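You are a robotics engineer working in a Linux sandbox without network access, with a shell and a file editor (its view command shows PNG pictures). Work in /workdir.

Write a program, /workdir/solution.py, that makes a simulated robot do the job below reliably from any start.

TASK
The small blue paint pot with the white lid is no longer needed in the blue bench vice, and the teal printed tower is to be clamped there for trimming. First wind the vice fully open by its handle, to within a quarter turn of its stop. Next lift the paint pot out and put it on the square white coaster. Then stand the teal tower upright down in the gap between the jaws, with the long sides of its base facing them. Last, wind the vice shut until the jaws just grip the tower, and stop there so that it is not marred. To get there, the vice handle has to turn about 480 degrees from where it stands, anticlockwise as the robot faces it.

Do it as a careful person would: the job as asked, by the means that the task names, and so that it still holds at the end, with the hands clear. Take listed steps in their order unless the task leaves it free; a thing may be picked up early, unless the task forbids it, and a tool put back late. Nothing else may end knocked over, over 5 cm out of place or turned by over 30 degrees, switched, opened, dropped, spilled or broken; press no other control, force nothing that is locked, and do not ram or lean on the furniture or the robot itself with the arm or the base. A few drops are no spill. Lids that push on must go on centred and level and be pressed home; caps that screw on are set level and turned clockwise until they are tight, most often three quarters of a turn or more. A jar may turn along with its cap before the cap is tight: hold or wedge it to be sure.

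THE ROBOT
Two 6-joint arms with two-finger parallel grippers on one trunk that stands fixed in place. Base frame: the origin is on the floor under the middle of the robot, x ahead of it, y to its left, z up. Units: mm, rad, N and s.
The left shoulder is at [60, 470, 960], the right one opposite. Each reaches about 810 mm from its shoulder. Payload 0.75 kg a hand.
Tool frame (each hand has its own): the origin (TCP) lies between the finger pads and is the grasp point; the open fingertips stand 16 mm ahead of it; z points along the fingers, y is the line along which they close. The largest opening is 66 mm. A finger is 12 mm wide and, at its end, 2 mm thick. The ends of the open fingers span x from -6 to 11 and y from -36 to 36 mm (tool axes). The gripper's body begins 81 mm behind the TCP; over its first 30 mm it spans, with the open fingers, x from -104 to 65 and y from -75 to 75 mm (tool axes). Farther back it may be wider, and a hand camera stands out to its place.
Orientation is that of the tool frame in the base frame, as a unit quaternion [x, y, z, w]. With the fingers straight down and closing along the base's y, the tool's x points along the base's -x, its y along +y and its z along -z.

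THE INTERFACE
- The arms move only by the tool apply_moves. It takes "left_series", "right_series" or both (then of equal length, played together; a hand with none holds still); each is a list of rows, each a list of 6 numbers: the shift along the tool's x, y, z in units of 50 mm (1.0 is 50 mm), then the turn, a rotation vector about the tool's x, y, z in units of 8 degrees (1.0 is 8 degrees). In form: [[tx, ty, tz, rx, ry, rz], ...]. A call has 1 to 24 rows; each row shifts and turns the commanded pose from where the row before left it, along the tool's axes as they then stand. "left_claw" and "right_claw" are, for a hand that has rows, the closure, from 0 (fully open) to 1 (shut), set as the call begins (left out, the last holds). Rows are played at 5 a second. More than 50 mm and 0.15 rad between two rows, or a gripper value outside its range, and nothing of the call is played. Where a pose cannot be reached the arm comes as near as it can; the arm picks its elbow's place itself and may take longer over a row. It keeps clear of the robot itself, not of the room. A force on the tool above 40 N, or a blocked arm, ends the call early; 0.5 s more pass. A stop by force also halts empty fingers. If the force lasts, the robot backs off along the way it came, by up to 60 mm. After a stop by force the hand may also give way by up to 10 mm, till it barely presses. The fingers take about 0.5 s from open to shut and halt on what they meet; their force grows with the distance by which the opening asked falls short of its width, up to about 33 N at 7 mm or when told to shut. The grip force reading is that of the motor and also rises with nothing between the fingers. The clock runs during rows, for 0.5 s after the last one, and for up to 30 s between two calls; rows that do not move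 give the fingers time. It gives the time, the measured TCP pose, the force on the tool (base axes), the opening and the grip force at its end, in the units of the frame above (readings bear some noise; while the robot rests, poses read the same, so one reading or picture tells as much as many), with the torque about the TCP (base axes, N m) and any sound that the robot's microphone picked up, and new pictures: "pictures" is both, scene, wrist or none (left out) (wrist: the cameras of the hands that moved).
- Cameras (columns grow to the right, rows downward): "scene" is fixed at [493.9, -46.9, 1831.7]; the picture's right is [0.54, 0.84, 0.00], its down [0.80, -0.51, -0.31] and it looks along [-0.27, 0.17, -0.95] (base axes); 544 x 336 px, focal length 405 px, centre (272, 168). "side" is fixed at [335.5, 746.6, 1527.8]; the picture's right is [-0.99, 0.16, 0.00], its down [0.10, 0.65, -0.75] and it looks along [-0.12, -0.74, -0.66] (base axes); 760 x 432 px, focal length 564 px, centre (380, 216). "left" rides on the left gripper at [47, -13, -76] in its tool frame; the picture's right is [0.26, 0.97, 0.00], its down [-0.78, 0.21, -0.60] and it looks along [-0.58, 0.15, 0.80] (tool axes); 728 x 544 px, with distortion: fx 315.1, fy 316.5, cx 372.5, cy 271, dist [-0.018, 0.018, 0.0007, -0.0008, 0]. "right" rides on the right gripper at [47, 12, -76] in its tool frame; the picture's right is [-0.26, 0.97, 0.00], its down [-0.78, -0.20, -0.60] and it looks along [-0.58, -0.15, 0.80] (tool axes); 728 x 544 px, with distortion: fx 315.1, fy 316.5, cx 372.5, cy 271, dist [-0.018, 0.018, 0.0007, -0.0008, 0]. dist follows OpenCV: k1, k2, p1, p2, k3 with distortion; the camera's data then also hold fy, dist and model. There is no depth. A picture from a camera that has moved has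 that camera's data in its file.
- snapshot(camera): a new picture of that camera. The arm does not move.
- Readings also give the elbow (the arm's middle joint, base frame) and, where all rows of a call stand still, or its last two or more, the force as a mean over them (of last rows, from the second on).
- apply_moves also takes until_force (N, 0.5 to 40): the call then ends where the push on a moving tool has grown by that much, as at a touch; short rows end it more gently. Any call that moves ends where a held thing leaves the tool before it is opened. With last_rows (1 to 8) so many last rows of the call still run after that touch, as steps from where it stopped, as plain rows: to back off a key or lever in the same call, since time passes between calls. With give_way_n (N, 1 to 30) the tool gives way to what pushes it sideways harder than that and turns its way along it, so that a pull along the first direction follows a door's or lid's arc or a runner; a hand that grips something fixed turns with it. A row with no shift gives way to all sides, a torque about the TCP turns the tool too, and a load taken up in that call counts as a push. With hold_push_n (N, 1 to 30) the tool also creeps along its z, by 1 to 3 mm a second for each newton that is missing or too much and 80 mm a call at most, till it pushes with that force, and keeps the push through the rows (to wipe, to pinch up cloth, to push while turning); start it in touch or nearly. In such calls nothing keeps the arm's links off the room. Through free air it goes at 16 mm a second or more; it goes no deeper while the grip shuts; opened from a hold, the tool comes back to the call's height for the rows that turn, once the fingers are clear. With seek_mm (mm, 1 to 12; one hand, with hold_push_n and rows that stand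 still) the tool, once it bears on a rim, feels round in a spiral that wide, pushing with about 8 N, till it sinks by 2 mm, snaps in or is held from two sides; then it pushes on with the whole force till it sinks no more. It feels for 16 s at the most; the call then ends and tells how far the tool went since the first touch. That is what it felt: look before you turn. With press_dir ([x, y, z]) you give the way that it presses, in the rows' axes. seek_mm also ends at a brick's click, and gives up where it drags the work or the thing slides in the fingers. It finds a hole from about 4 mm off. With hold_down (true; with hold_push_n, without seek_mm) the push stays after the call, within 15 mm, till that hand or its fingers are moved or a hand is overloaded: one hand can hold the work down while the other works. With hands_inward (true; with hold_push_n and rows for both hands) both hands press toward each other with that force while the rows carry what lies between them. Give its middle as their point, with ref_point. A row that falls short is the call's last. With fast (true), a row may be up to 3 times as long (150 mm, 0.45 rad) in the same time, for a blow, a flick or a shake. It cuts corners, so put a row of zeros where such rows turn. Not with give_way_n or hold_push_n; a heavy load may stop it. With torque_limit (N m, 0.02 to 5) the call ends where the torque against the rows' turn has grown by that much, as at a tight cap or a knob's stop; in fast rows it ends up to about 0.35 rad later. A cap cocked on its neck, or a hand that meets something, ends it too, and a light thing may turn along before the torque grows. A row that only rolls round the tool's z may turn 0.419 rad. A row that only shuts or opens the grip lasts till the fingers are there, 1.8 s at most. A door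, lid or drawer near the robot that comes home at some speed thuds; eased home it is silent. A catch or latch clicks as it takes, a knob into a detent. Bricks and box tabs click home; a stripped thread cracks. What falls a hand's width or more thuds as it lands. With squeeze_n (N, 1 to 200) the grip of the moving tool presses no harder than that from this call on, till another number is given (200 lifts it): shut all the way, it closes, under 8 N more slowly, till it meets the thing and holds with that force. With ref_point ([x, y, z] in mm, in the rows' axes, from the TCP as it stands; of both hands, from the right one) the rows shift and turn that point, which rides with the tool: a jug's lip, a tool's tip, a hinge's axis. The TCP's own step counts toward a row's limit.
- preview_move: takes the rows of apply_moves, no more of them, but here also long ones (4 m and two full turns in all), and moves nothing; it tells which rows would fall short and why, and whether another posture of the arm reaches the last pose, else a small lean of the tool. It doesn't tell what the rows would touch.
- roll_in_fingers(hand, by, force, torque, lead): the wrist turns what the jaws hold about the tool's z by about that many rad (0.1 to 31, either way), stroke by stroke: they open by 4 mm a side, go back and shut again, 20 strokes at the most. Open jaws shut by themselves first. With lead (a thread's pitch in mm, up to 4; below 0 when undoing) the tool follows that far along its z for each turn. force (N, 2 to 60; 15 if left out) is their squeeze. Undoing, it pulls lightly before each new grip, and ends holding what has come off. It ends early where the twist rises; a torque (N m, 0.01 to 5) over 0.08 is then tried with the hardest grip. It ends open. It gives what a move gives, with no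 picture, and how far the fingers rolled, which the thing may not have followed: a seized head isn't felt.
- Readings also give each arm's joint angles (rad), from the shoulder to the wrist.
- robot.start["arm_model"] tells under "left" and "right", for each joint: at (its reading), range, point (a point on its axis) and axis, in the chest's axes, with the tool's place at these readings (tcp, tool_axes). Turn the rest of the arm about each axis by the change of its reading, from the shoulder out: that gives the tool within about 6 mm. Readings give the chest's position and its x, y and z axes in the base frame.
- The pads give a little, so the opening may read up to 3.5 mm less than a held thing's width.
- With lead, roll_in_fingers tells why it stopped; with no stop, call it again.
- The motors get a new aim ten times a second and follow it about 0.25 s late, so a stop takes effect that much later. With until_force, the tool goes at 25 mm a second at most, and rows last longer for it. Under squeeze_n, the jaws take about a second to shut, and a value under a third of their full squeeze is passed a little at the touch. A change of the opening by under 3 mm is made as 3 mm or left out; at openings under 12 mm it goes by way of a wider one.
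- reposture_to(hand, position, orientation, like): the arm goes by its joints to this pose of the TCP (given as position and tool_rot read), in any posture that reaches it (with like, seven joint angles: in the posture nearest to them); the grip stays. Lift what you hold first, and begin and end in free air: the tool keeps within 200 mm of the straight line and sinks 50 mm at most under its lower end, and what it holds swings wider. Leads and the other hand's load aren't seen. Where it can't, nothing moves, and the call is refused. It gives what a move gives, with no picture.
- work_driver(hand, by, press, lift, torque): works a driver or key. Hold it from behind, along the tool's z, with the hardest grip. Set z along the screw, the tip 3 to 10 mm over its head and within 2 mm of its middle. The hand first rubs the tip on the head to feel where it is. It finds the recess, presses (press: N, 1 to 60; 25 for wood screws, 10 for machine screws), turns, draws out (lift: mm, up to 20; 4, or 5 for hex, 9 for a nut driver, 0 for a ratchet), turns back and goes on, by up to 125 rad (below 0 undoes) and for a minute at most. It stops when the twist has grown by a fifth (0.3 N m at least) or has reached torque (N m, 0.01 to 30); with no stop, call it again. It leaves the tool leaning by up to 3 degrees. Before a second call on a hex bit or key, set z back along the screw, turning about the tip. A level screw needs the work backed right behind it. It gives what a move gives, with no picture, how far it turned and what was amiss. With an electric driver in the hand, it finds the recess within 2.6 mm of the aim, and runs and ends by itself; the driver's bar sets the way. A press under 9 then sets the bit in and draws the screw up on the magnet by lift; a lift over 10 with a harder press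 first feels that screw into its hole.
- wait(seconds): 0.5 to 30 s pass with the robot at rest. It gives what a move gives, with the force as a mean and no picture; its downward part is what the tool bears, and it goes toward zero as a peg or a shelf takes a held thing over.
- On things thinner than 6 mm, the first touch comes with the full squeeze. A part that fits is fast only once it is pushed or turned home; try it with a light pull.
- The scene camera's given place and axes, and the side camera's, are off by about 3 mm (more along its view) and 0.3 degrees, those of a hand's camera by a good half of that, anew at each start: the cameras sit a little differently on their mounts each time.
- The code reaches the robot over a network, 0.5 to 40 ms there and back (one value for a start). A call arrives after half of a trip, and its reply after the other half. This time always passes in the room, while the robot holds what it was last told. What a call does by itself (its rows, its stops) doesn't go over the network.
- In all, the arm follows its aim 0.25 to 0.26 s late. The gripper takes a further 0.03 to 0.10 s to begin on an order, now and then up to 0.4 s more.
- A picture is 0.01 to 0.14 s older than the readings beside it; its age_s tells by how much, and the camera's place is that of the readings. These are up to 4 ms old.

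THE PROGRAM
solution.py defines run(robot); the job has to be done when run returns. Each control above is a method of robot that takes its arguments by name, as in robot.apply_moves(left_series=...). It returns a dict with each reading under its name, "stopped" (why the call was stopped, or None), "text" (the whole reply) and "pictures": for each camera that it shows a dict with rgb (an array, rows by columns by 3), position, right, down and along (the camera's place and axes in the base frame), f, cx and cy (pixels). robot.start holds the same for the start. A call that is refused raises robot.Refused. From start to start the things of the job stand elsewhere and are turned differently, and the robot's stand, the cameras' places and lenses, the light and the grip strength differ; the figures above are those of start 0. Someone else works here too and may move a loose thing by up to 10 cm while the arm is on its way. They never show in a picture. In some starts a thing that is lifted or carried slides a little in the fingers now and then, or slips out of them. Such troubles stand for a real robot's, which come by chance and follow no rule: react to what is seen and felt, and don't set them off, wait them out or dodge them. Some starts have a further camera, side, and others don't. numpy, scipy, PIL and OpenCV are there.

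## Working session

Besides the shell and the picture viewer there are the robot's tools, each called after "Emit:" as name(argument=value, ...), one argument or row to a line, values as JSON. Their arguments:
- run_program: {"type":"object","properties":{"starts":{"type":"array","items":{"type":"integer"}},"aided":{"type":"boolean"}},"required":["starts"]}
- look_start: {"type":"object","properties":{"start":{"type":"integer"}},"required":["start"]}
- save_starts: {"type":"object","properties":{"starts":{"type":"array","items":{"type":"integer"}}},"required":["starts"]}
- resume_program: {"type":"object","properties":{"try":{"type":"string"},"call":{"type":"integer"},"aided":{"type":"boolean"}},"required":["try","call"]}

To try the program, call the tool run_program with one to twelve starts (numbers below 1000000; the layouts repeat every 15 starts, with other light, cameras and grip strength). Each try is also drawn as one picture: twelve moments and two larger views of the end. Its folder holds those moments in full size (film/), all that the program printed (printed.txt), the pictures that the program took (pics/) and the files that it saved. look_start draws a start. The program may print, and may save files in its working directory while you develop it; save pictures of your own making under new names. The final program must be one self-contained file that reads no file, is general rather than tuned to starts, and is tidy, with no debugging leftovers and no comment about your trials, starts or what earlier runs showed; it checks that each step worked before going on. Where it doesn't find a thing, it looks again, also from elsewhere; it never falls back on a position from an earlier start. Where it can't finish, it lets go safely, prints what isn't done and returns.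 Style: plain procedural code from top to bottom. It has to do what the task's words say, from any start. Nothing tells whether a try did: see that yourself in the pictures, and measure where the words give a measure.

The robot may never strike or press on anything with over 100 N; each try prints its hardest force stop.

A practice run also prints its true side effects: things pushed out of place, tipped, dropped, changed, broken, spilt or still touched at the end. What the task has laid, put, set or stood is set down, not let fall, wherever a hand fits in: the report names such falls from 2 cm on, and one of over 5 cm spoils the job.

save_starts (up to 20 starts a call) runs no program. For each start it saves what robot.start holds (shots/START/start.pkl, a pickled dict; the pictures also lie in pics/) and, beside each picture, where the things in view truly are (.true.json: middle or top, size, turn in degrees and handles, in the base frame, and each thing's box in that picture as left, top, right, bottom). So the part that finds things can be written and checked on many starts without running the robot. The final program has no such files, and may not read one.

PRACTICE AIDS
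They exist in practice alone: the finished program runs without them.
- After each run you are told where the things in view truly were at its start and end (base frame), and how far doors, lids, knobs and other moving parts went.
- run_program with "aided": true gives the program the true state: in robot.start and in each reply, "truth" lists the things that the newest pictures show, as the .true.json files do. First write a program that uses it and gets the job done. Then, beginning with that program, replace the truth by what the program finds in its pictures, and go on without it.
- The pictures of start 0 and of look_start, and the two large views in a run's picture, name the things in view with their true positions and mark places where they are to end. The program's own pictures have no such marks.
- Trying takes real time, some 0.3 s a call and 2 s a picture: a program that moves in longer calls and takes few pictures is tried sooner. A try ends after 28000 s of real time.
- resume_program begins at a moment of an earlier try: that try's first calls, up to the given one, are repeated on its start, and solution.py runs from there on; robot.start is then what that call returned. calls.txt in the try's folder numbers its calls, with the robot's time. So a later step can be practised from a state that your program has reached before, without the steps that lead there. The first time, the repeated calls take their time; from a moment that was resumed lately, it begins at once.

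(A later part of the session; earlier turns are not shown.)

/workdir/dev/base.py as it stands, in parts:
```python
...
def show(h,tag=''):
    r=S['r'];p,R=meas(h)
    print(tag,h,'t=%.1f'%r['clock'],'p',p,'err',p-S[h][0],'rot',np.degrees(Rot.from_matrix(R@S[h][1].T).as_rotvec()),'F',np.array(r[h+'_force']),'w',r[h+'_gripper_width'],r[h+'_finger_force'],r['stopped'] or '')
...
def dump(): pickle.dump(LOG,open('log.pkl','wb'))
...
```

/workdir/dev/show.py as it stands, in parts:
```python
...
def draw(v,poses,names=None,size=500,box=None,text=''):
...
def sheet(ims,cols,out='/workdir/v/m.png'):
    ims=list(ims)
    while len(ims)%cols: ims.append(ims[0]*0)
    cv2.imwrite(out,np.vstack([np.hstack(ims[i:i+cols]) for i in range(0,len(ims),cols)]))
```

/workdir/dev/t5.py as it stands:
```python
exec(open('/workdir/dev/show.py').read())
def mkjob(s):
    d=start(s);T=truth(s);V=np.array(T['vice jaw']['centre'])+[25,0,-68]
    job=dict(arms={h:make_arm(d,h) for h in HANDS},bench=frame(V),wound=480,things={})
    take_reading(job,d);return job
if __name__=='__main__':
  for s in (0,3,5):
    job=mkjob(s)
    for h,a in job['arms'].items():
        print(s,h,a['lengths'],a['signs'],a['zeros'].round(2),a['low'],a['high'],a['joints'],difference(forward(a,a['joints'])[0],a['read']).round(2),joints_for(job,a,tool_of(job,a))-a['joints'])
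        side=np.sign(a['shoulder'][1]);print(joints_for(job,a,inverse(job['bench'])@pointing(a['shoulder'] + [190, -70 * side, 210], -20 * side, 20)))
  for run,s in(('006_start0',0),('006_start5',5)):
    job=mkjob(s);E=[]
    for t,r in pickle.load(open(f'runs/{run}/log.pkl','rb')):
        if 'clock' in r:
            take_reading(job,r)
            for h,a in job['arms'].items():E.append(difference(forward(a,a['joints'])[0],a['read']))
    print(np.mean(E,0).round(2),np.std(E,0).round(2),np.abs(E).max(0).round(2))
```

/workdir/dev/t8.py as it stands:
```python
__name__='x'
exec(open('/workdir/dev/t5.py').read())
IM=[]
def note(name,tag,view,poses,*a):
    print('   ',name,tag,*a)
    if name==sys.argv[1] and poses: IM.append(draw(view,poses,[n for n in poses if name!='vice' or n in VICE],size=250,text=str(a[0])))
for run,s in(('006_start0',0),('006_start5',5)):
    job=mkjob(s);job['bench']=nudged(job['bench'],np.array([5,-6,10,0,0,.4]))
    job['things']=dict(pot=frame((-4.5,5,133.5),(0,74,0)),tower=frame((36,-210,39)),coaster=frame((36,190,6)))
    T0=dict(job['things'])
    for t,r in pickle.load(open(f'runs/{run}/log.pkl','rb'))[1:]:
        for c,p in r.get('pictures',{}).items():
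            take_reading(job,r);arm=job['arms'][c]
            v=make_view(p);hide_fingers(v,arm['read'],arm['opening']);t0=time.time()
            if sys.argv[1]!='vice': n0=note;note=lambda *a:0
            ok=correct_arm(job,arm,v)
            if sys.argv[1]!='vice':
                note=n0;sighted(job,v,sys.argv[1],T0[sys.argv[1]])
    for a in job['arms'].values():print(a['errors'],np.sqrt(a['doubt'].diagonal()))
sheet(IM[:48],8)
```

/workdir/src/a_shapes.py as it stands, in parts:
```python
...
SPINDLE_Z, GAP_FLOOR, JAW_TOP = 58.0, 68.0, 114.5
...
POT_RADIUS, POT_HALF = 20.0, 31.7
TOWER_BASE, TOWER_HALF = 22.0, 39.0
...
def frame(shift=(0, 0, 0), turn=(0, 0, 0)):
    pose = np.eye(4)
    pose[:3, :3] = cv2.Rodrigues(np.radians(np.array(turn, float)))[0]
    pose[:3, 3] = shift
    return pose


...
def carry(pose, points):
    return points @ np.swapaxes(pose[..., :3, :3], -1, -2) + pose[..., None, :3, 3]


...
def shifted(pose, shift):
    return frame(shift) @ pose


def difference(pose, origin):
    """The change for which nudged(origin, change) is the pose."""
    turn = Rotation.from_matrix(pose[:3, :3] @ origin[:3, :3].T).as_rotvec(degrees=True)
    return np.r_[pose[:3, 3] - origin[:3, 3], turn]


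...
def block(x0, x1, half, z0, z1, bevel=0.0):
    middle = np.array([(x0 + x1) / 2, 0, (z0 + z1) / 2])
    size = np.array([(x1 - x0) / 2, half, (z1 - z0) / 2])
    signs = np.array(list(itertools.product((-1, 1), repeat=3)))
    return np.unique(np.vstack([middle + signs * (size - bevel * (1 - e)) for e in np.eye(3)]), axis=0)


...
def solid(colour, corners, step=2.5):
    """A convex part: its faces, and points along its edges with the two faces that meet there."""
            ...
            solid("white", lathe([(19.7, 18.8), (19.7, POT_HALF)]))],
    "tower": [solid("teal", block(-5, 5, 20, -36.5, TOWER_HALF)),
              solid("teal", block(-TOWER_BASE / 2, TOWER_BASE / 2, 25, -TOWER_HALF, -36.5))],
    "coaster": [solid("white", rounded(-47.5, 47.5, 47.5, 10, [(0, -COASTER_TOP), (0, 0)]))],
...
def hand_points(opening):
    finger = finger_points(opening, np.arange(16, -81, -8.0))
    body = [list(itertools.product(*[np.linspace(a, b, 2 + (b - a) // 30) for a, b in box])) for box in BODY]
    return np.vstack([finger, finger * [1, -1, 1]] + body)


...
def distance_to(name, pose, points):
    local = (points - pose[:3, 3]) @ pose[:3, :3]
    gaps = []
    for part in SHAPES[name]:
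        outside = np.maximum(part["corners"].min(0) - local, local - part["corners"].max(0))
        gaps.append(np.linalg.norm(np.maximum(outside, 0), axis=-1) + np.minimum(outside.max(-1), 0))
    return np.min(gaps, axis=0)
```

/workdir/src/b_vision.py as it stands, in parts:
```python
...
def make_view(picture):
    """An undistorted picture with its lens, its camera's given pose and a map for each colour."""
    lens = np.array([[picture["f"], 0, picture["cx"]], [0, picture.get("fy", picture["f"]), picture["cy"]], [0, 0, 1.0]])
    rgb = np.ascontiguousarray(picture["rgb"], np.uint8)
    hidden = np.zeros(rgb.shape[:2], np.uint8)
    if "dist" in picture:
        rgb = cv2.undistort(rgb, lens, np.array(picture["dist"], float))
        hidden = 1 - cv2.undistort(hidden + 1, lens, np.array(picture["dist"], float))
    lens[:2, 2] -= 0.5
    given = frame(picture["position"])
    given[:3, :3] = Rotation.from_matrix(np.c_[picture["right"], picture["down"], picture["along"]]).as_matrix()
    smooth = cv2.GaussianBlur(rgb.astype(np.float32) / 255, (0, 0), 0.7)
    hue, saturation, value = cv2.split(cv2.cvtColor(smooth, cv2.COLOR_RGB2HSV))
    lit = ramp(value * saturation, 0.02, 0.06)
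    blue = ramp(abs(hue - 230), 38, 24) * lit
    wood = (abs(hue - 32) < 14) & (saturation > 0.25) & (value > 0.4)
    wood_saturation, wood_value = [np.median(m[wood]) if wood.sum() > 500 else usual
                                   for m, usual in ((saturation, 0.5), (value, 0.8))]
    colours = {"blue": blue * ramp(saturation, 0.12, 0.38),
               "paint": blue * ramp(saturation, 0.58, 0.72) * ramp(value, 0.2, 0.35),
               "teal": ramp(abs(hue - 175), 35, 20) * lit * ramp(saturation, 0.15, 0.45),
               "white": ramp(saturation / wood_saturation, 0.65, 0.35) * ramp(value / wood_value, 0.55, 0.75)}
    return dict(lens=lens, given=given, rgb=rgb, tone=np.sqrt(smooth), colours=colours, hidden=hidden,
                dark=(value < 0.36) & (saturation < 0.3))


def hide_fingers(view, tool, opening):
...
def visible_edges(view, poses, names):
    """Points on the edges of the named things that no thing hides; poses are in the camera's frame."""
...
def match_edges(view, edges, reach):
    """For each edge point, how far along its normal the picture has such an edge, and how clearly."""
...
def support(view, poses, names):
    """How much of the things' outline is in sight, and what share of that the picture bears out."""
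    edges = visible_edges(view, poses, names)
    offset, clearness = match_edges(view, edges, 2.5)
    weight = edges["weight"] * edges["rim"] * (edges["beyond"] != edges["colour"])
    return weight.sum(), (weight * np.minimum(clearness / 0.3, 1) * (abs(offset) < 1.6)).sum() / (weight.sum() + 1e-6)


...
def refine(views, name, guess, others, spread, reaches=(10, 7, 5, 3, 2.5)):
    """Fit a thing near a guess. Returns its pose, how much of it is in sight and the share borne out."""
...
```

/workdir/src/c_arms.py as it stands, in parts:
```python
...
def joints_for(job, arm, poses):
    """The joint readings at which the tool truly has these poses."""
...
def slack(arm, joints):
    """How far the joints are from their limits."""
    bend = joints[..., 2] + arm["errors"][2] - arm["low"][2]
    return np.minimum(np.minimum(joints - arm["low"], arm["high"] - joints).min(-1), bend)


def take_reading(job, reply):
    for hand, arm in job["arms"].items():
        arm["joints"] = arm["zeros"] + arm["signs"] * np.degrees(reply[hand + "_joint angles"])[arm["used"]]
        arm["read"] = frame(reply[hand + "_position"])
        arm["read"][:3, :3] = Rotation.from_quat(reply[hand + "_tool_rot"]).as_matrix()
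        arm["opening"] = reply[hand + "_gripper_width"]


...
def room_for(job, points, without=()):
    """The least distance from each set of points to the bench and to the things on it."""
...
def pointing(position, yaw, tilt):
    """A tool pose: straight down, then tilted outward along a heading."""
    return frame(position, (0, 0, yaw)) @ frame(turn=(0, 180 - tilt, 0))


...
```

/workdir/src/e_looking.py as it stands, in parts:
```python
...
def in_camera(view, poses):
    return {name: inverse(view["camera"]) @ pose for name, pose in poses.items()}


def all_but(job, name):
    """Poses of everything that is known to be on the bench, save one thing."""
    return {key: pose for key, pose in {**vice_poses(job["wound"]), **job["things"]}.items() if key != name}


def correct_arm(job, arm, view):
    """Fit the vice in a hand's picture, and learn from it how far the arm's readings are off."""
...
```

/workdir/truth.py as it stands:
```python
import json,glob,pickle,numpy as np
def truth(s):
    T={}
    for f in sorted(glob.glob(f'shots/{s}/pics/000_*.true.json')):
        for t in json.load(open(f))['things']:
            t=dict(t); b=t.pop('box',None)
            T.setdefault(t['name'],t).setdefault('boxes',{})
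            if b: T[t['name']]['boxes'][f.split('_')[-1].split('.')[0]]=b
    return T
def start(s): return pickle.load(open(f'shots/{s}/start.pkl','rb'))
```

```bash
cd /workdir; for n in tower coaster pot; do python3 dev/t8.py $n | grep -v "seen [0-9] \|seen [0-9][0-9] " | cut -c1-100 | awk 'NR%2==0' | head -22; cp v/m.png v/m_$n.png; done
```

```text
    tower  seen 116 share 0.87 [-2.98  0.64  0.17 -0.05 -0.03 -5.65]
    tower  seen 105 share 0.86 [-3.17  1.52  0.76 -0.11 -0.06 -4.91]
    tower  seen 108 share 0.85 [-3.15  0.99  0.48 -0.09 -0.04 -6.58]
[ 1.44 -0.09 -0.38 -4.82 -0.23  4.96 -1.68  1.79 -0.29 -1.87  1.85 -9.33 -0.29] [0.53 0.17 0.22 0.16
    tower  seen 101 share 0.82 [-2.01  0.19 -0.17 -0.23 -0.2  -3.16]
    tower  seen 105 share 0.88 [-2.53 -0.5   0.66 -0.17  0.06 -4.36]
    tower  seen 101 share 0.88 [-1.92 -0.4  -0.02 -0.17 -0.1  -3.84]
    tower  seen 125 share 0.87 [-2.21 -0.08  0.3  -0.26 -0.03 -4.06]
[  0.45   0.19   0.09  -0.76   0.06   2.48  -1.93   0.49  -0.46  -1.14   6.5  -10.68  -0.28] [0.53 0
    coaster  seen 137 share 0.92 [-3.08 -0.32  0.05  0.07 -0.1   0.17]
    coaster  seen 118 share 0.80 [-2.37 -0.85 -0.07 -0.03  0.01  0.02]
    coaster  seen 123 share 0.75 [-1.94 -0.55  0.15  0.11 -0.    0.08]
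[ 0.31  0.14 -0.18 -0.07 -3.85 -0.51 -0.23 -0.52 -0.05  6.35  7.54 -8.72  0.01] [0.49 0.26 0.3  0.16
    coaster  seen 129 share 0.99 [-2.04  1.35 -1.11 -0.34 -0.29 -0.48]
    coaster  seen 105 share 0.96 [-2.69  1.73 -0.45 -0.09 -0.03 -0.08]
[  0.45   0.19   0.09  -0.76   0.06   2.48  -1.93   0.49  -0.46  -1.14   6.5  -10.68  -0.28] [0.53 0
    pot  seen 112 share 0.90 [-1.86 -0.06 -0.62  0.16 -0.05 -0.57]
    pot  seen 104 share 0.92 [-3.39 -0.03  0.69 -0.11  0.75  0.38]
    pot  seen 107 share 0.80 [-2.34  0.13 -0.08 -0.27  0.07  0.96]
    pot  seen 117 share 0.94 [-2.87 -0.    0.32 -0.23  0.64  0.81]
    pot  seen 102 share 0.71 [-0.86 -0.29 -0.33 -0.37 -0.87  1.29]
    pot  seen 110 share 0.77 [-0.12 -1.1  -1.28 -0.31 -1.53  1.1 ]
    pot  seen 119 share 0.89 [-0.85  0.66 -0.38  0.    0.71 -0.01]
    pot  seen 112 share 0.95 [-1.01  0.35 -1.02 -0.13  0.68  0.47]
    pot  seen 135 share 0.89 [-0.69  0.51 -0.95 -0.16  0.44  0.54]
    pot  seen 111 share 0.93 [-0.    2.33 -0.98  0.02 -0.34 -0.05]
[ 1.44 -0.09 -0.38 -4.82 -0.23  4.96 -1.68  1.79 -0.29 -1.87  1.85 -9.33 -0.29] [0.53 0.17 0.22 0.16
    pot  seen 147 share 0.87 [-1.15  0.25 -1.36 -0.04 -0.98  0.12]
    pot  seen 103 share 0.95 [-3.23 -0.27  0.66 -0.28  1.35  0.96]
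    pot  seen 103 share 0.75 [-2.08  0.18 -0.39 -0.35  0.03  1.23]
    pot  seen 117 share 0.92 [-2.31  0.24  0.09 -0.22  0.43  0.75]
    pot  seen 133 share 0.84 [-1.11  0.32 -0.69 -0.03 -0.13  0.12]
    pot  seen 146 share 0.86 [-0.81 -0.   -0.81 -0.03 -0.55  0.11]
    pot  seen 113 share 0.90 [-1.51 -0.09 -0.61 -0.25  0.41  0.87]
    pot  seen 124 share 0.84 [-0.51  0.93 -0.6   0.24 -0.   -0.82]
    pot  seen 142 share 0.87 [-1.89 -0.02 -0.18 -0.15  1.49  0.52]
    pot  seen 100 share 0.97 [-2.98 -0.12  0.41 -0.14  1.    0.5 ]
    pot  seen 143 share 0.92 [-2.37 -0.16  0.42 -0.12  1.52  0.41]
```

View /workdir/v/m_pot.png

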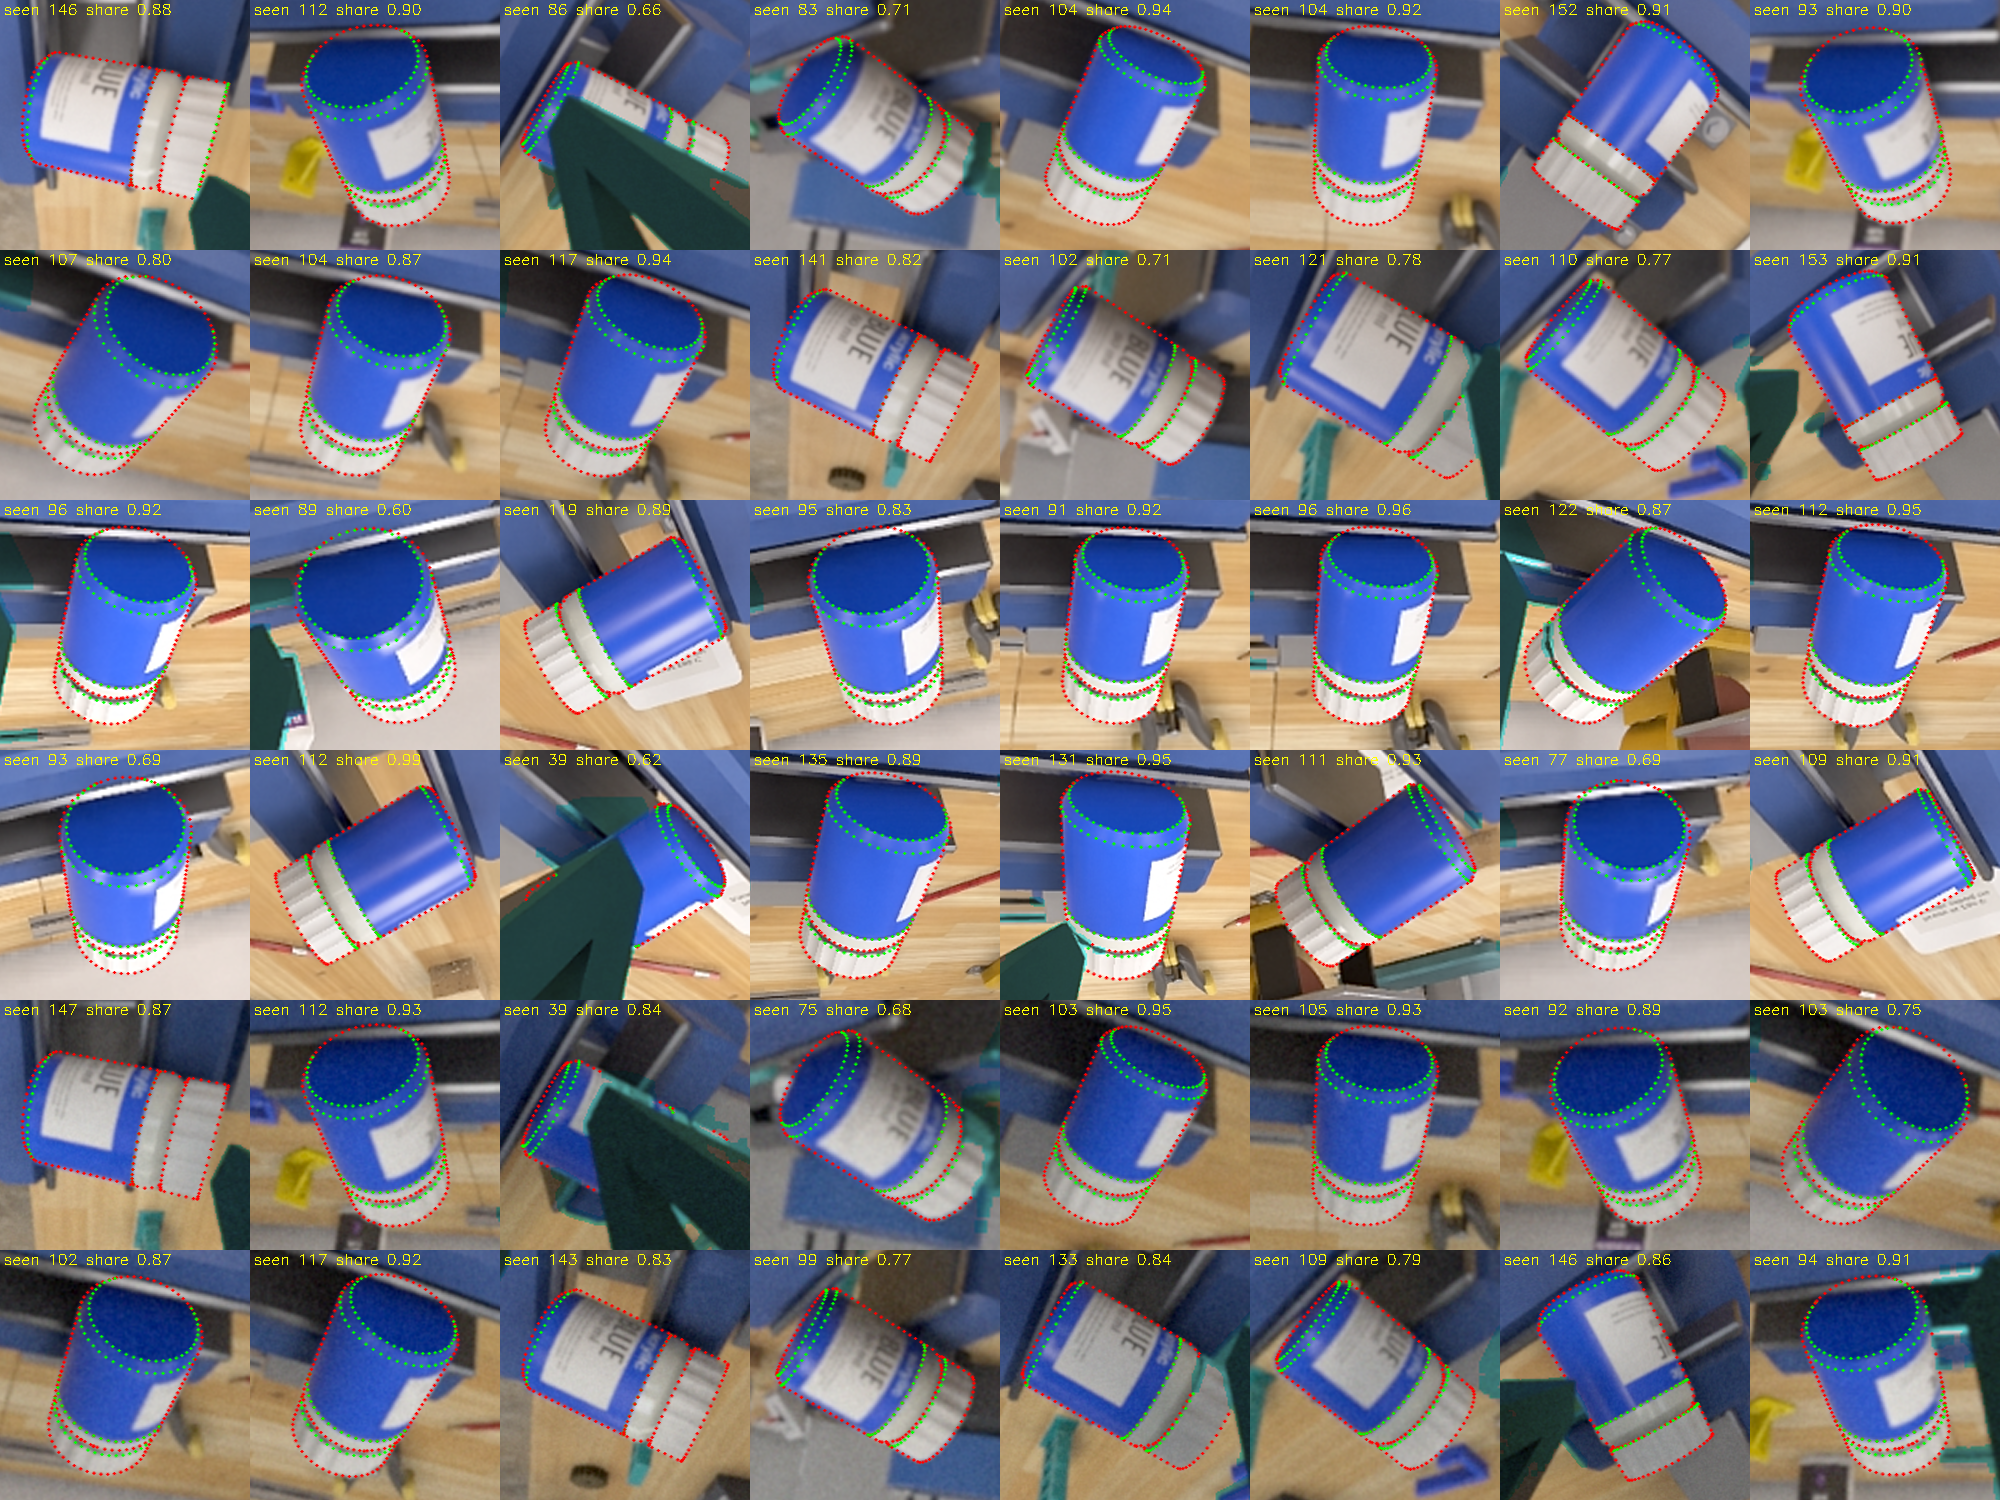

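```bash
cd /workdir; cat > dev/t9.py <<'EOF'
__name__='x'
exec(open('/workdir/dev/t5.py').read())
def note(*a):pass
V=[]
for run,s in(('006_start0',0),('006_start5',5)):
    job=mkjob(s)
    job['things']=dict(pot=frame((-6.5,5,133.5),(0,74,0)),tower=frame((34,-210,39)),coaster=frame((34,190,6)))
    for t,r in pickle.load(open(f'runs/{run}/log.pkl','rb'))[1:]:
        for c,p in r.get('pictures',{}).items():
            take_reading(job,r);arm=job['arms'][c]
            v=make_view(p);hide_fingers(v,arm['read'],arm['opening'])
            correct_arm(job,arm,v)
            if support(v,in_camera(v,job['things']),['tower'])[0]>70: V.append(v)
print(len(V))
pose,seen,share=refine(V,'tower',frame((34,-210,39)),{},[5,5,1,.1,.1,8]);print(difference(pose,np.eye(4)),seen,share)
sheet([draw(v,in_camera(v,dict(tower=pose)),size=380) for v in V[:15]],5)
pickle.dump([{k:v[k] for k in v} for v in V[:20]],open('/tmp/tv.pkl','wb'))
EOF
python3 dev/t9.py
```

```text
20
[  33.51 -209.52   39.37   -0.02   -0.02   -3.93] 2039.2843493643534 0.8049409687986303
```

View /workdir/v/m.png

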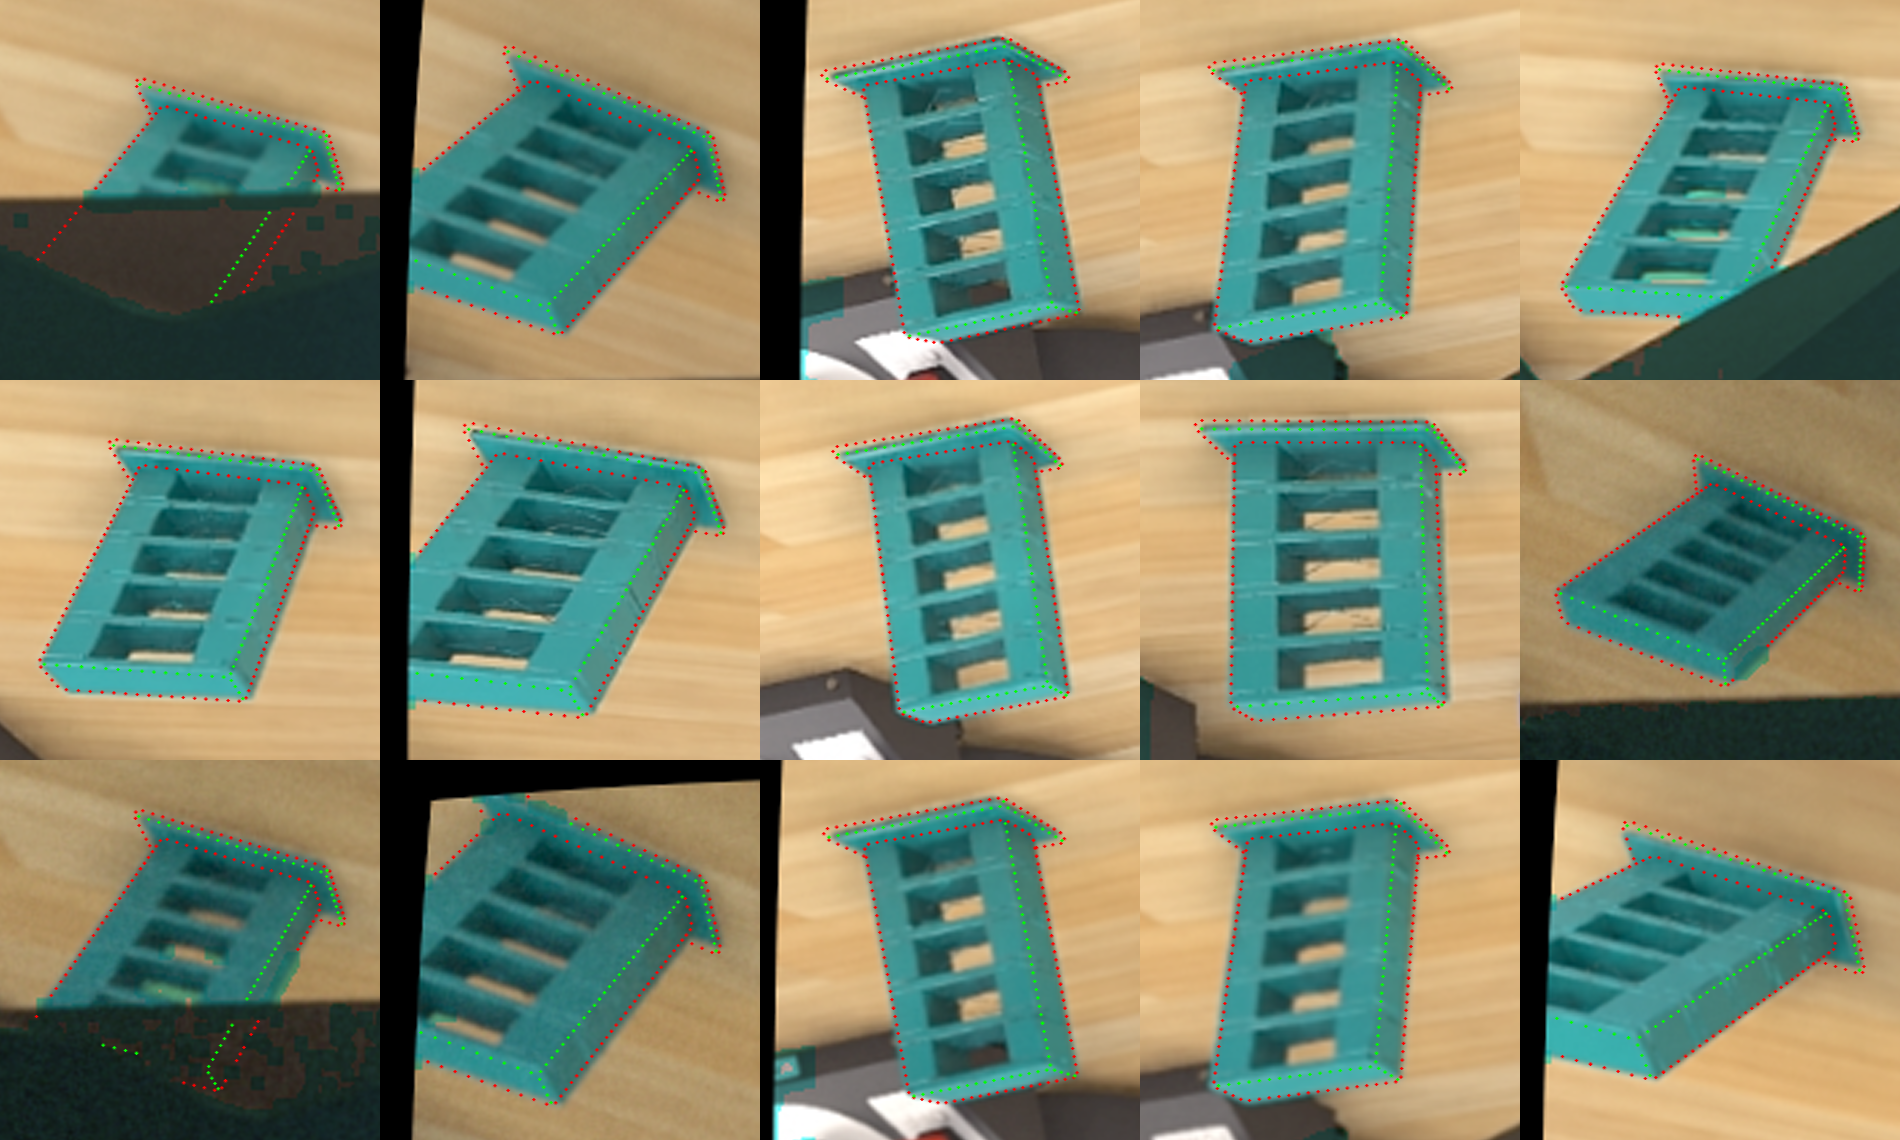

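```bash
cd /workdir; cat > dev/t10.py <<'EOF'
exec(open('/workdir/dev/show.py').read())
V=pickle.load(open('/tmp/tv.pkl','rb'));V=[V[i] for i in (1,2,3,5,6,7,8,9,12,13,14,15,16,17,18,19)]
def cost(d):
    SHAPES['tower']=[solid("teal", block(-d[0], d[0], d[1], -39+d[4], d[5])),solid("teal", block(-d[2],d[2], d[3], -39, -39+d[4]))]
    c=0;w=0;P=[]
    for v in V:
        p,_,_=refine([v],'tower',frame((33.7,-209.7,39)),{},[2,2,1.5,.5,.5,.5],(3,2.5))
        e=visible_edges(v,in_camera(v,dict(tower=p)),['tower']);o,cl=match_edges(v,e,3)
        c+=(e['weight']*cl*np.minimum(o*o,4)).sum();w+=(e['weight']*cl).sum();P.append(difference(p,np.eye(4)))
    return c/w,np.mean(P,0)
d=np.array([6,19.5,11,25,2.5,39.]);b=cost(d)
for step in(.6,.3,.3):
    for i in range(6):
        for s in(1,-1):
            while True:
                e=d.copy();e[i]+=s*step;c=cost(e)
                if c[0]<b[0]:d,b=e,c
                else:break
    print(d,b)
EOF
python3 dev/t10.py
```

```text
[ 6.6 19.5  8.6 23.2  1.3 39. ] (np.float64(0.603264771352635), array([  33.03, -209.05,   38.43,   -0.05,    0.01,   -0.01]))
[ 6.6 19.5  8.9 23.2  1.  38.7] (np.float64(0.5582816319841954), array([  33.09, -209.09,   38.6 ,   -0.04,    0.01,   -0.01]))
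[ 6.6 19.5  8.9 23.2  1.  38.7] (np.float64(0.5582816319841954), array([  33.09, -209.09,   38.6 ,   -0.04,    0.01,   -0.01]))
```

```bash
cd /workdir; python3 - <<'EOF'
import re
def sub(f,a,b):
    s=open(f).read();assert s.count(a)==1,(f,a,s.count(a));open(f,'w').write(s.replace(a,b))
sub('src/a_shapes.py','block(-5, 5, 20, -36.5, TOWER_HALF)','block(-6.3, 6.3, 19.6, -37, TOWER_HALF)')
sub('src/a_shapes.py','block(-TOWER_BASE / 2, TOWER_BASE / 2, 25, -TOWER_HALF, -36.5)','block(-10, 10, 24, -TOWER_HALF, -37)')
sub('src/b_vision.py','dark=(value < 0.36) & (saturation < 0.3))','dark=(value < 0.36) & (value * saturation < np.where(abs(hue - 205) < 45, 0.3 * value, 0.11)))')
EOF
cat > src/d_plans.py <<'EOF'


# ---------------------------------------------------------------- choosing grips and places

STAND_OFF = 70.0        # the hand comes in along its fingers from this far back
LIFT = 62.0             # a thing is lifted and lowered straight over this height


def grips_on(name):
    """Tool poses in a thing's own frame, and what each costs over the best kind of grip."""
    if name == "pot":
        ways = itertools.product((-8, 2, 24), range(0, 360, 15), range(-90, 131, 10))
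        grips = [(pointing((0, 0, height), yaw, tilt) @ frame((0, 0, -3)),
                  (height > 10) * 2 + (tilt < 0) * 2 + (height > 10 and tilt > 90) * 10)
                 for height, yaw, tilt in ways if abs(tilt) >= 30 or height > 10]
    else:
        ways = itertools.product(range(0, 360, 90), range(-90, 91, 5))
        grips = [(pointing((0, 0, TOWER_HALF - 10), yaw, 0) @ frame((10 * np.sign(tilt) * (yaw % 180 > 0), 0, 0), (0, -tilt, 0)),
                  (yaw % 180 > 0) + (tilt < 0) * 3 + abs(tilt - 35) / 20) for yaw, tilt in ways if yaw % 180 == 0 or abs(tilt) > 25]
    return [np.array(column, float) for column in zip(*grips)]


def ways_at(tools):
    """Each tool pose with those on the straight ways to and from it."""
    return np.stack([tools, tools @ frame((0, 0, -STAND_OFF / 2)), tools @ frame((0, 0, -STAND_OFF)),
                     shifted(tools, (0, 0, LIFT))], axis=1)


def reach_cost(job, arm, tools):
    joints = joints_for(job, arm, ways_at(tools).reshape(-1, 4, 4)).reshape(len(tools), -1, 6)
    free = slack(arm, joints).min(1)
    smooth = np.ptp(joints, axis=1).max(1) < 50
    return np.where((free > 4) & smooth, np.maximum(0, 20 - free) / 3, np.inf)


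def room_cost(job, tools, name):
    room = room_for(job, carry(ways_at(tools)[:, :3], hand_points(66)).reshape(len(tools), -1, 3), [name])
    return np.where(room > 2, np.maximum(0, 10 - room) * 1.2, np.inf) + np.maximum(0, tools[:, 2, 2] + 0.6) * 5


def best_place(job, arm, name, grips, grip_costs, places, place_costs):
    """The cheapest pair of a grip and a place for one arm: cost, grip and place."""
    g, p = [index.ravel() for index in np.meshgrid(np.arange(len(grips)), np.arange(len(places)))]
    tools = places[p] @ grips[g]
    p, g, tools = [array[tools[:, 2, 2] < 0] for array in (p, g, tools)]
    best = (np.inf, None, None)
    if len(tools):
        costs = grip_costs[g] + place_costs[p] + reach_cost(job, arm, tools)
        for batch in np.array_split(np.argsort(costs), len(costs) // 60 + 1)[:30]:
            if costs[batch[0]] >= best[0]:
                break
            costs[batch] += room_cost(job, tools[batch], name)
            k = batch[costs[batch].argmin()]
            if costs[k] < best[0]:
                best = (costs[k], grips[g[k]], places[p[k]])
    return best


def best_move(job, name, pose, places, place_costs):
    """The cheapest way to take a thing from a pose to one of the places: cost, arm, grip and place."""
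    grips, kinds = grips_on(name)
    kinds[(pose @ grips)[:, 2, 2] > 0] = np.inf
    best = (np.inf, None, None, None)
    for arm in job["arms"].values():
        costs = kinds + reach_cost(job, arm, pose @ grips)
        usable = costs < best[0]
        if usable.any():
            costs[usable] += room_cost(job, pose @ grips[usable], name)
            usable = costs < min(best[0], costs.min() + 12)
            cost, grip, place = best_place(job, arm, name, grips[usable], costs[usable], places, place_costs)
            if cost < best[0]:
                best = (cost, arm, grip, place)
    return best


def spun(name, pose):
    """All the poses in which a thing looks as it does in this one."""
    return [pose @ frame(turn=(0, 0, yaw)) for yaw in range(0, 360, 15 if name == "pot" else 180)]


def goal_places(job, name):
    if name == "pot":
        places = spun(name, frame(job["things"]["coaster"][:3, 3] + [0, 0, POT_HALF]))
    else:
        places = spun(name, frame((-TOWER_BASE / 2 - 8, 0, GAP_FLOOR + TOWER_HALF)))
    return np.array(places), np.zeros(len(places))


def resting_places(job, name):
    """Free spots on the bench where a thing can wait for a new grip, and what the move on from each costs."""
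    others = {key: pose for key, pose in all_but(job, name).items() if key not in ("jaw", "crank")}
    spots = [np.array([x, y, 0.0]) for x in (30, 80) for y in range(-280, 281, 40)]
    spots = [spot for spot in spots if min(distance_to(key, pose, spot) for key, pose in others.items()) > 42]
    goals, places, costs = goal_places(job, name), [], []
    for side in (-1, 1):
        near = sorted((spot for spot in spots if spot[1] * side > 0), key=lambda spot: np.hypot(*(spot[:2] - [30, 200 * side])))
        for spot in near[:1]:
            if name == "pot":
                rests = [frame(spot + [0, 0, POT_HALF])]
                rests += [frame(spot + [0, 0, POT_RADIUS], (0, 0, yaw)) @ frame(turn=(0, 90, 0)) for yaw in range(60, 301, 20)]
            else:
                rests = [frame(spot + [0, 0, TOWER_HALF], (0, 0, yaw)) for yaw in range(0, 180, 30)]
            for rest in rests:
                onward = best_move(job, name, rest, *goals)[0]
                places += spun(name, rest)
                costs += [min(onward, 40)] * len(spun(name, rest))
    return np.array(places), np.array(costs)
EOF
cat > dev/t6.py <<'EOF'
__name__='x'
exec(open('/workdir/dev/t5.py').read())
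def desc(job,arm,t):
    return '%s p%s z%s x%s q%s room %.0f'%(arm['hand'],t[:3,3].round(),t[:3,2],t[:3,0],joints_for(job,arm,t).round(),room_for(job,carry(t,hand_points(66)),[name]))
for s in map(int,sys.argv[2:]):
    job=mkjob(s);job['wound']=15
    job['things']=dict(pot=frame((-6.5,5,133.5),(0,71,0)),tower=frame((34,-210,39)),coaster=frame((34,190,6)))
    for name in('pot','tower'):
      for k in range(2):
        t0=time.time()
        c,arm,g,p=best_move(job,name,job['things'][name],*goal_places(job,name));two=c>12
        if two:
            print('   direct',c);c,arm,g,p=best_move(job,name,job['things'][name],*resting_places(job,name))
        if arm is None: print(s,job['bench'][:2,3],name,'none');break
        print(s,job['bench'][:2,3],name,'%.1f'%c,arm['hand'],'h %.0f beta %.0f'%(g[2,3],np.degrees(np.arctan2(-g[2,0],-g[2,2]))),'%.1fs'%(time.time()-t0),p[:3,2])
        if sys.argv[1]==name:print('    ',desc(job,arm,job['things'][name]@g),'\n    ',desc(job,arm,p@g))
        job['things'][name]=p
        if not two:break
EOF
python3 dev/t6.py pot 2 4 13 3 14 6 0 10 5 11
```

```text
   direct inf
2 [494. -80.] pot 35.9 right h -7 beta 80 16.7s [-0.5  -0.87  0.  ]
     right p[-15.   4. 134.] z[ 0.15  0.25 -0.96] x[-0.99 -0.04 -0.16] q[ 41. -44.  42.   6.  76.  37.] room 3 
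     right p[  84. -154.   23.] z[ 0.09  0.15 -0.98] x[0.49 0.85 0.17] q[ 22. -36.  47.   6.  71. 141.] room 6
   direct 21.059728032951746
2 [494. -80.] pot 30.3 right h 24 beta 90 18.3s [-0.5  -0.87  0.  ]
     right p[  68. -181.   23.] z[-0. -0. -1.] x[ 0.5   0.87 -0.  ] q[ 23. -35.  46.  -0.  79. 143.] room 7 
     right p[  68. -181.   23.] z[-0. -0. -1.] x[ 0.5   0.87 -0.  ] q[ 23. -35.  46.  -0.  79. 143.] room 7
2 [494. -80.] tower 0.0 right h 29 beta 35 0.1s [0. 0. 1.]
   direct inf
4 [494.  20.] pot 13.9 left h -9 beta 110 18.3s [-0.17 -0.98  0.  ]
     left p[-16.   5. 133.] z[ 0.63  0.   -0.78] x[-0.78  0.   -0.63] q[-57. -41.  43.  35.  68. -64.] room 9 
     left p[ 32. 289.  23.] z[-0.06 -0.34 -0.94] x[ 0.16  0.93 -0.34] q[-11. -47.  69. -22.  69.  97.] room 5
4 [494.  20.] pot 5.6 left h 3 beta 60 0.6s [0. 0. 1.]
     left p[ 29. 277.  23.] z[ 0.09  0.49 -0.87] x[0.15 0.85 0.5 ] q[-31. -39.  58.  28.  84.  62.] room 6 
     left p[ 33. 193.  41.] z[ 0.22 -0.84 -0.5 ] x[-0.13  0.48 -0.87] q[-12. -49.  88. -80.  52. 118.] room 19
4 [494.  20.] tower 2.2 right h 29 beta 60 0.1s [0. 0. 1.]
   direct inf
13 [494. -30.] pot 22.5 left h -10 beta 120 17.7s [-0.17 -0.98  0.  ]
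     left p[-16.   6. 133.] z[ 0.75 -0.22 -0.63] x[-0.66 -0.13 -0.74] q[-59. -42.  51.  45.  48. -81.] room 3 
     left p[ 32. 289.  23.] z[-0.09 -0.49 -0.87] x[ 0.15  0.85 -0.5 ] q[-13. -44.  67. -32.  69.  99.] room 4
13 [494. -30.] pot 6.1 left h 3 beta 60 0.5s [0. 0. 1.]
     left p[ 29. 277.  23.] z[ 0.09  0.49 -0.87] x[0.15 0.85 0.5 ] q[-36. -33.  46.  27.  91.  61.] room 6 
     left p[ 34. 193.  41.] z[-0.   -0.87 -0.5 ] x[ 0.    0.5  -0.87] q[-16. -41.  73. -70.  62. 113.] room 19
13 [494. -30.] tower 0.2 right h 29 beta 40 0.2s [0. 0. 1.]
   direct 15.015309873266803
3 [444. -80.] pot 19.0 right h -8 beta 90 21.0s [-0.5  -0.87  0.  ]
     right p[-15.   5. 134.] z[ 0.33  0.   -0.95] x[-0.95  0.   -0.33] q[ 52. -49.  51. -15.  77.  54.] room 7 
     right p[  84. -153.   23.] z[-0. -0. -1.] x[ 0.5   0.87 -0.  ] q[ 27. -40.  54.   0.  76. 147.] room 7
   direct 12.320415129723797
3 [444. -80.] pot 19.5 right h 2 beta 90 21.5s [-0.5  -0.87  0.  ]
     right p[  79. -162.   23.] z[-0. -0. -1.] x[ 0.5   0.87 -0.  ] q[ 26. -42.  58.   0.  74. 146.] room 7 
     right p[  79. -162.   23.] z[-0. -0. -1.] x[ 0.5   0.87 -0.  ] q[ 26. -42.  58.   0.  74. 146.] room 7
3 [444. -80.] tower 0.1 right h 29 beta 35 0.2s [0. 0. 1.]
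   direct inf
14 [444. -30.] pot 14.8 left h -10 beta 120 21.4s [-0.17 -0.98  0.  ]
     left p[-16.   5. 133.] z[ 0.75  0.   -0.66] x[-0.66  0.   -0.75] q[-66. -38.  42.  48.  69. -77.] room 9 
     left p[ 32. 289.  23.] z[-0.09 -0.49 -0.87] x[ 0.15  0.85 -0.5 ] q[-15. -53.  82. -34.  63. 102.] room 4
14 [444. -30.] pot 5.6 left h 3 beta 60 0.8s [0. 0. 1.]
     left p[ 29. 277.  23.] z[ 0.09  0.49 -0.87] x[0.15 0.85 0.5 ] q[-39. -41.  62.  26.  85.  55.] room 6 
     left p[ 31. 190.  41.] z[ 0.87  0.   -0.5 ] x[-0.5   0.   -0.87] q[ -52.  -55.   98.   91.   43. -124.] room 19
14 [444. -30.] tower 0.0 right h 29 beta 35 0.2s [0. 0. 1.]
6 [444.  70.] pot 11.4 left h 25 beta 80 0.7s [0. 0. 1.]
     left p[ 16.   6. 144.] z[ 0.15 -0.25 -0.96] x[-0.99  0.04 -0.16] q[-43. -48.  46.  -5.  75. -38.] room 4 
     left p[ 31. 189.  62.] z[ 0.95  0.25 -0.17] x[-0.17 -0.04 -0.98] q[ -49.  -54.  111.  106.   68. -148.] room 11
6 [444.  70.] tower 6.2 right h 29 beta 70 0.2s [0. 0. 1.]
0 [394.  70.] pot 5.8 left h 25 beta 80 0.8s [0. 0. 1.]
     left p[ 16.   5. 144.] z[ 0.16  0.   -0.99] x[-0.99  0.   -0.16] q[-51. -47.  44.   7.  88. -51.] room 13 
     left p[ 31. 189.  62.] z[ 0.95  0.25 -0.17] x[-0.17 -0.04 -0.98] q[ -56.  -57.  117.  101.   72. -150.] room 11
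0 [394.  70.] tower 3.3 right h 29 beta 65 0.2s [0. 0. 1.]
10 [394.  20.] pot 11.9 left h 25 beta 80 0.7s [0. 0. 1.]
     left p[ 16.   6. 144.] z[ 0.15 -0.25 -0.96] x[-0.99  0.04 -0.16] q[-51. -47.  45.  -3.  75. -47.] room 4 
     left p[ 31. 189.  62.] z[ 0.95  0.25 -0.17] x[-0.17 -0.04 -0.98] q[ -61.  -53.  108.   96.   74. -145.] room 11
10 [394.  20.] tower 0.2 right h 29 beta 40 0.2s [0. 0. 1.]
5 [344.  20.] pot 8.9 left h 25 beta 70 1.0s [0. 0. 1.]
     left p[ 16.   6. 144.] z[-0.03 -0.24 -0.97] x[-1.    0.09  0.01] q[-52. -49.  48. -10.  81. -47.] room 5 
     left p[ 31. 191.  63.] z[ 0.91 -0.24 -0.34] x[-0.33  0.09 -0.94] q[ -58.  -71.  131.  124.   50. -153.] room 28
5 [344.  20.] tower 0.0 right h 29 beta 35 0.2s [0. 0. 1.]
11 [344.  70.] pot 3.9 left h -7 beta 60 0.8s [0. 0. 1.]
     left p[-13.   5. 134.] z[-0.19  0.   -0.98] x[-0.98  0.    0.19] q[-52. -49.  49.  -9.  97. -52.] room 11 
     left p[ 33. 192.  31.] z[ 0.43 -0.75 -0.5 ] x[-0.25  0.43 -0.87] q[ -14.  -73.  133. -114.   43.  149.] room 9
11 [344.  70.] tower 2.2 right h 29 beta 60 0.2s [0. 0. 1.]
```

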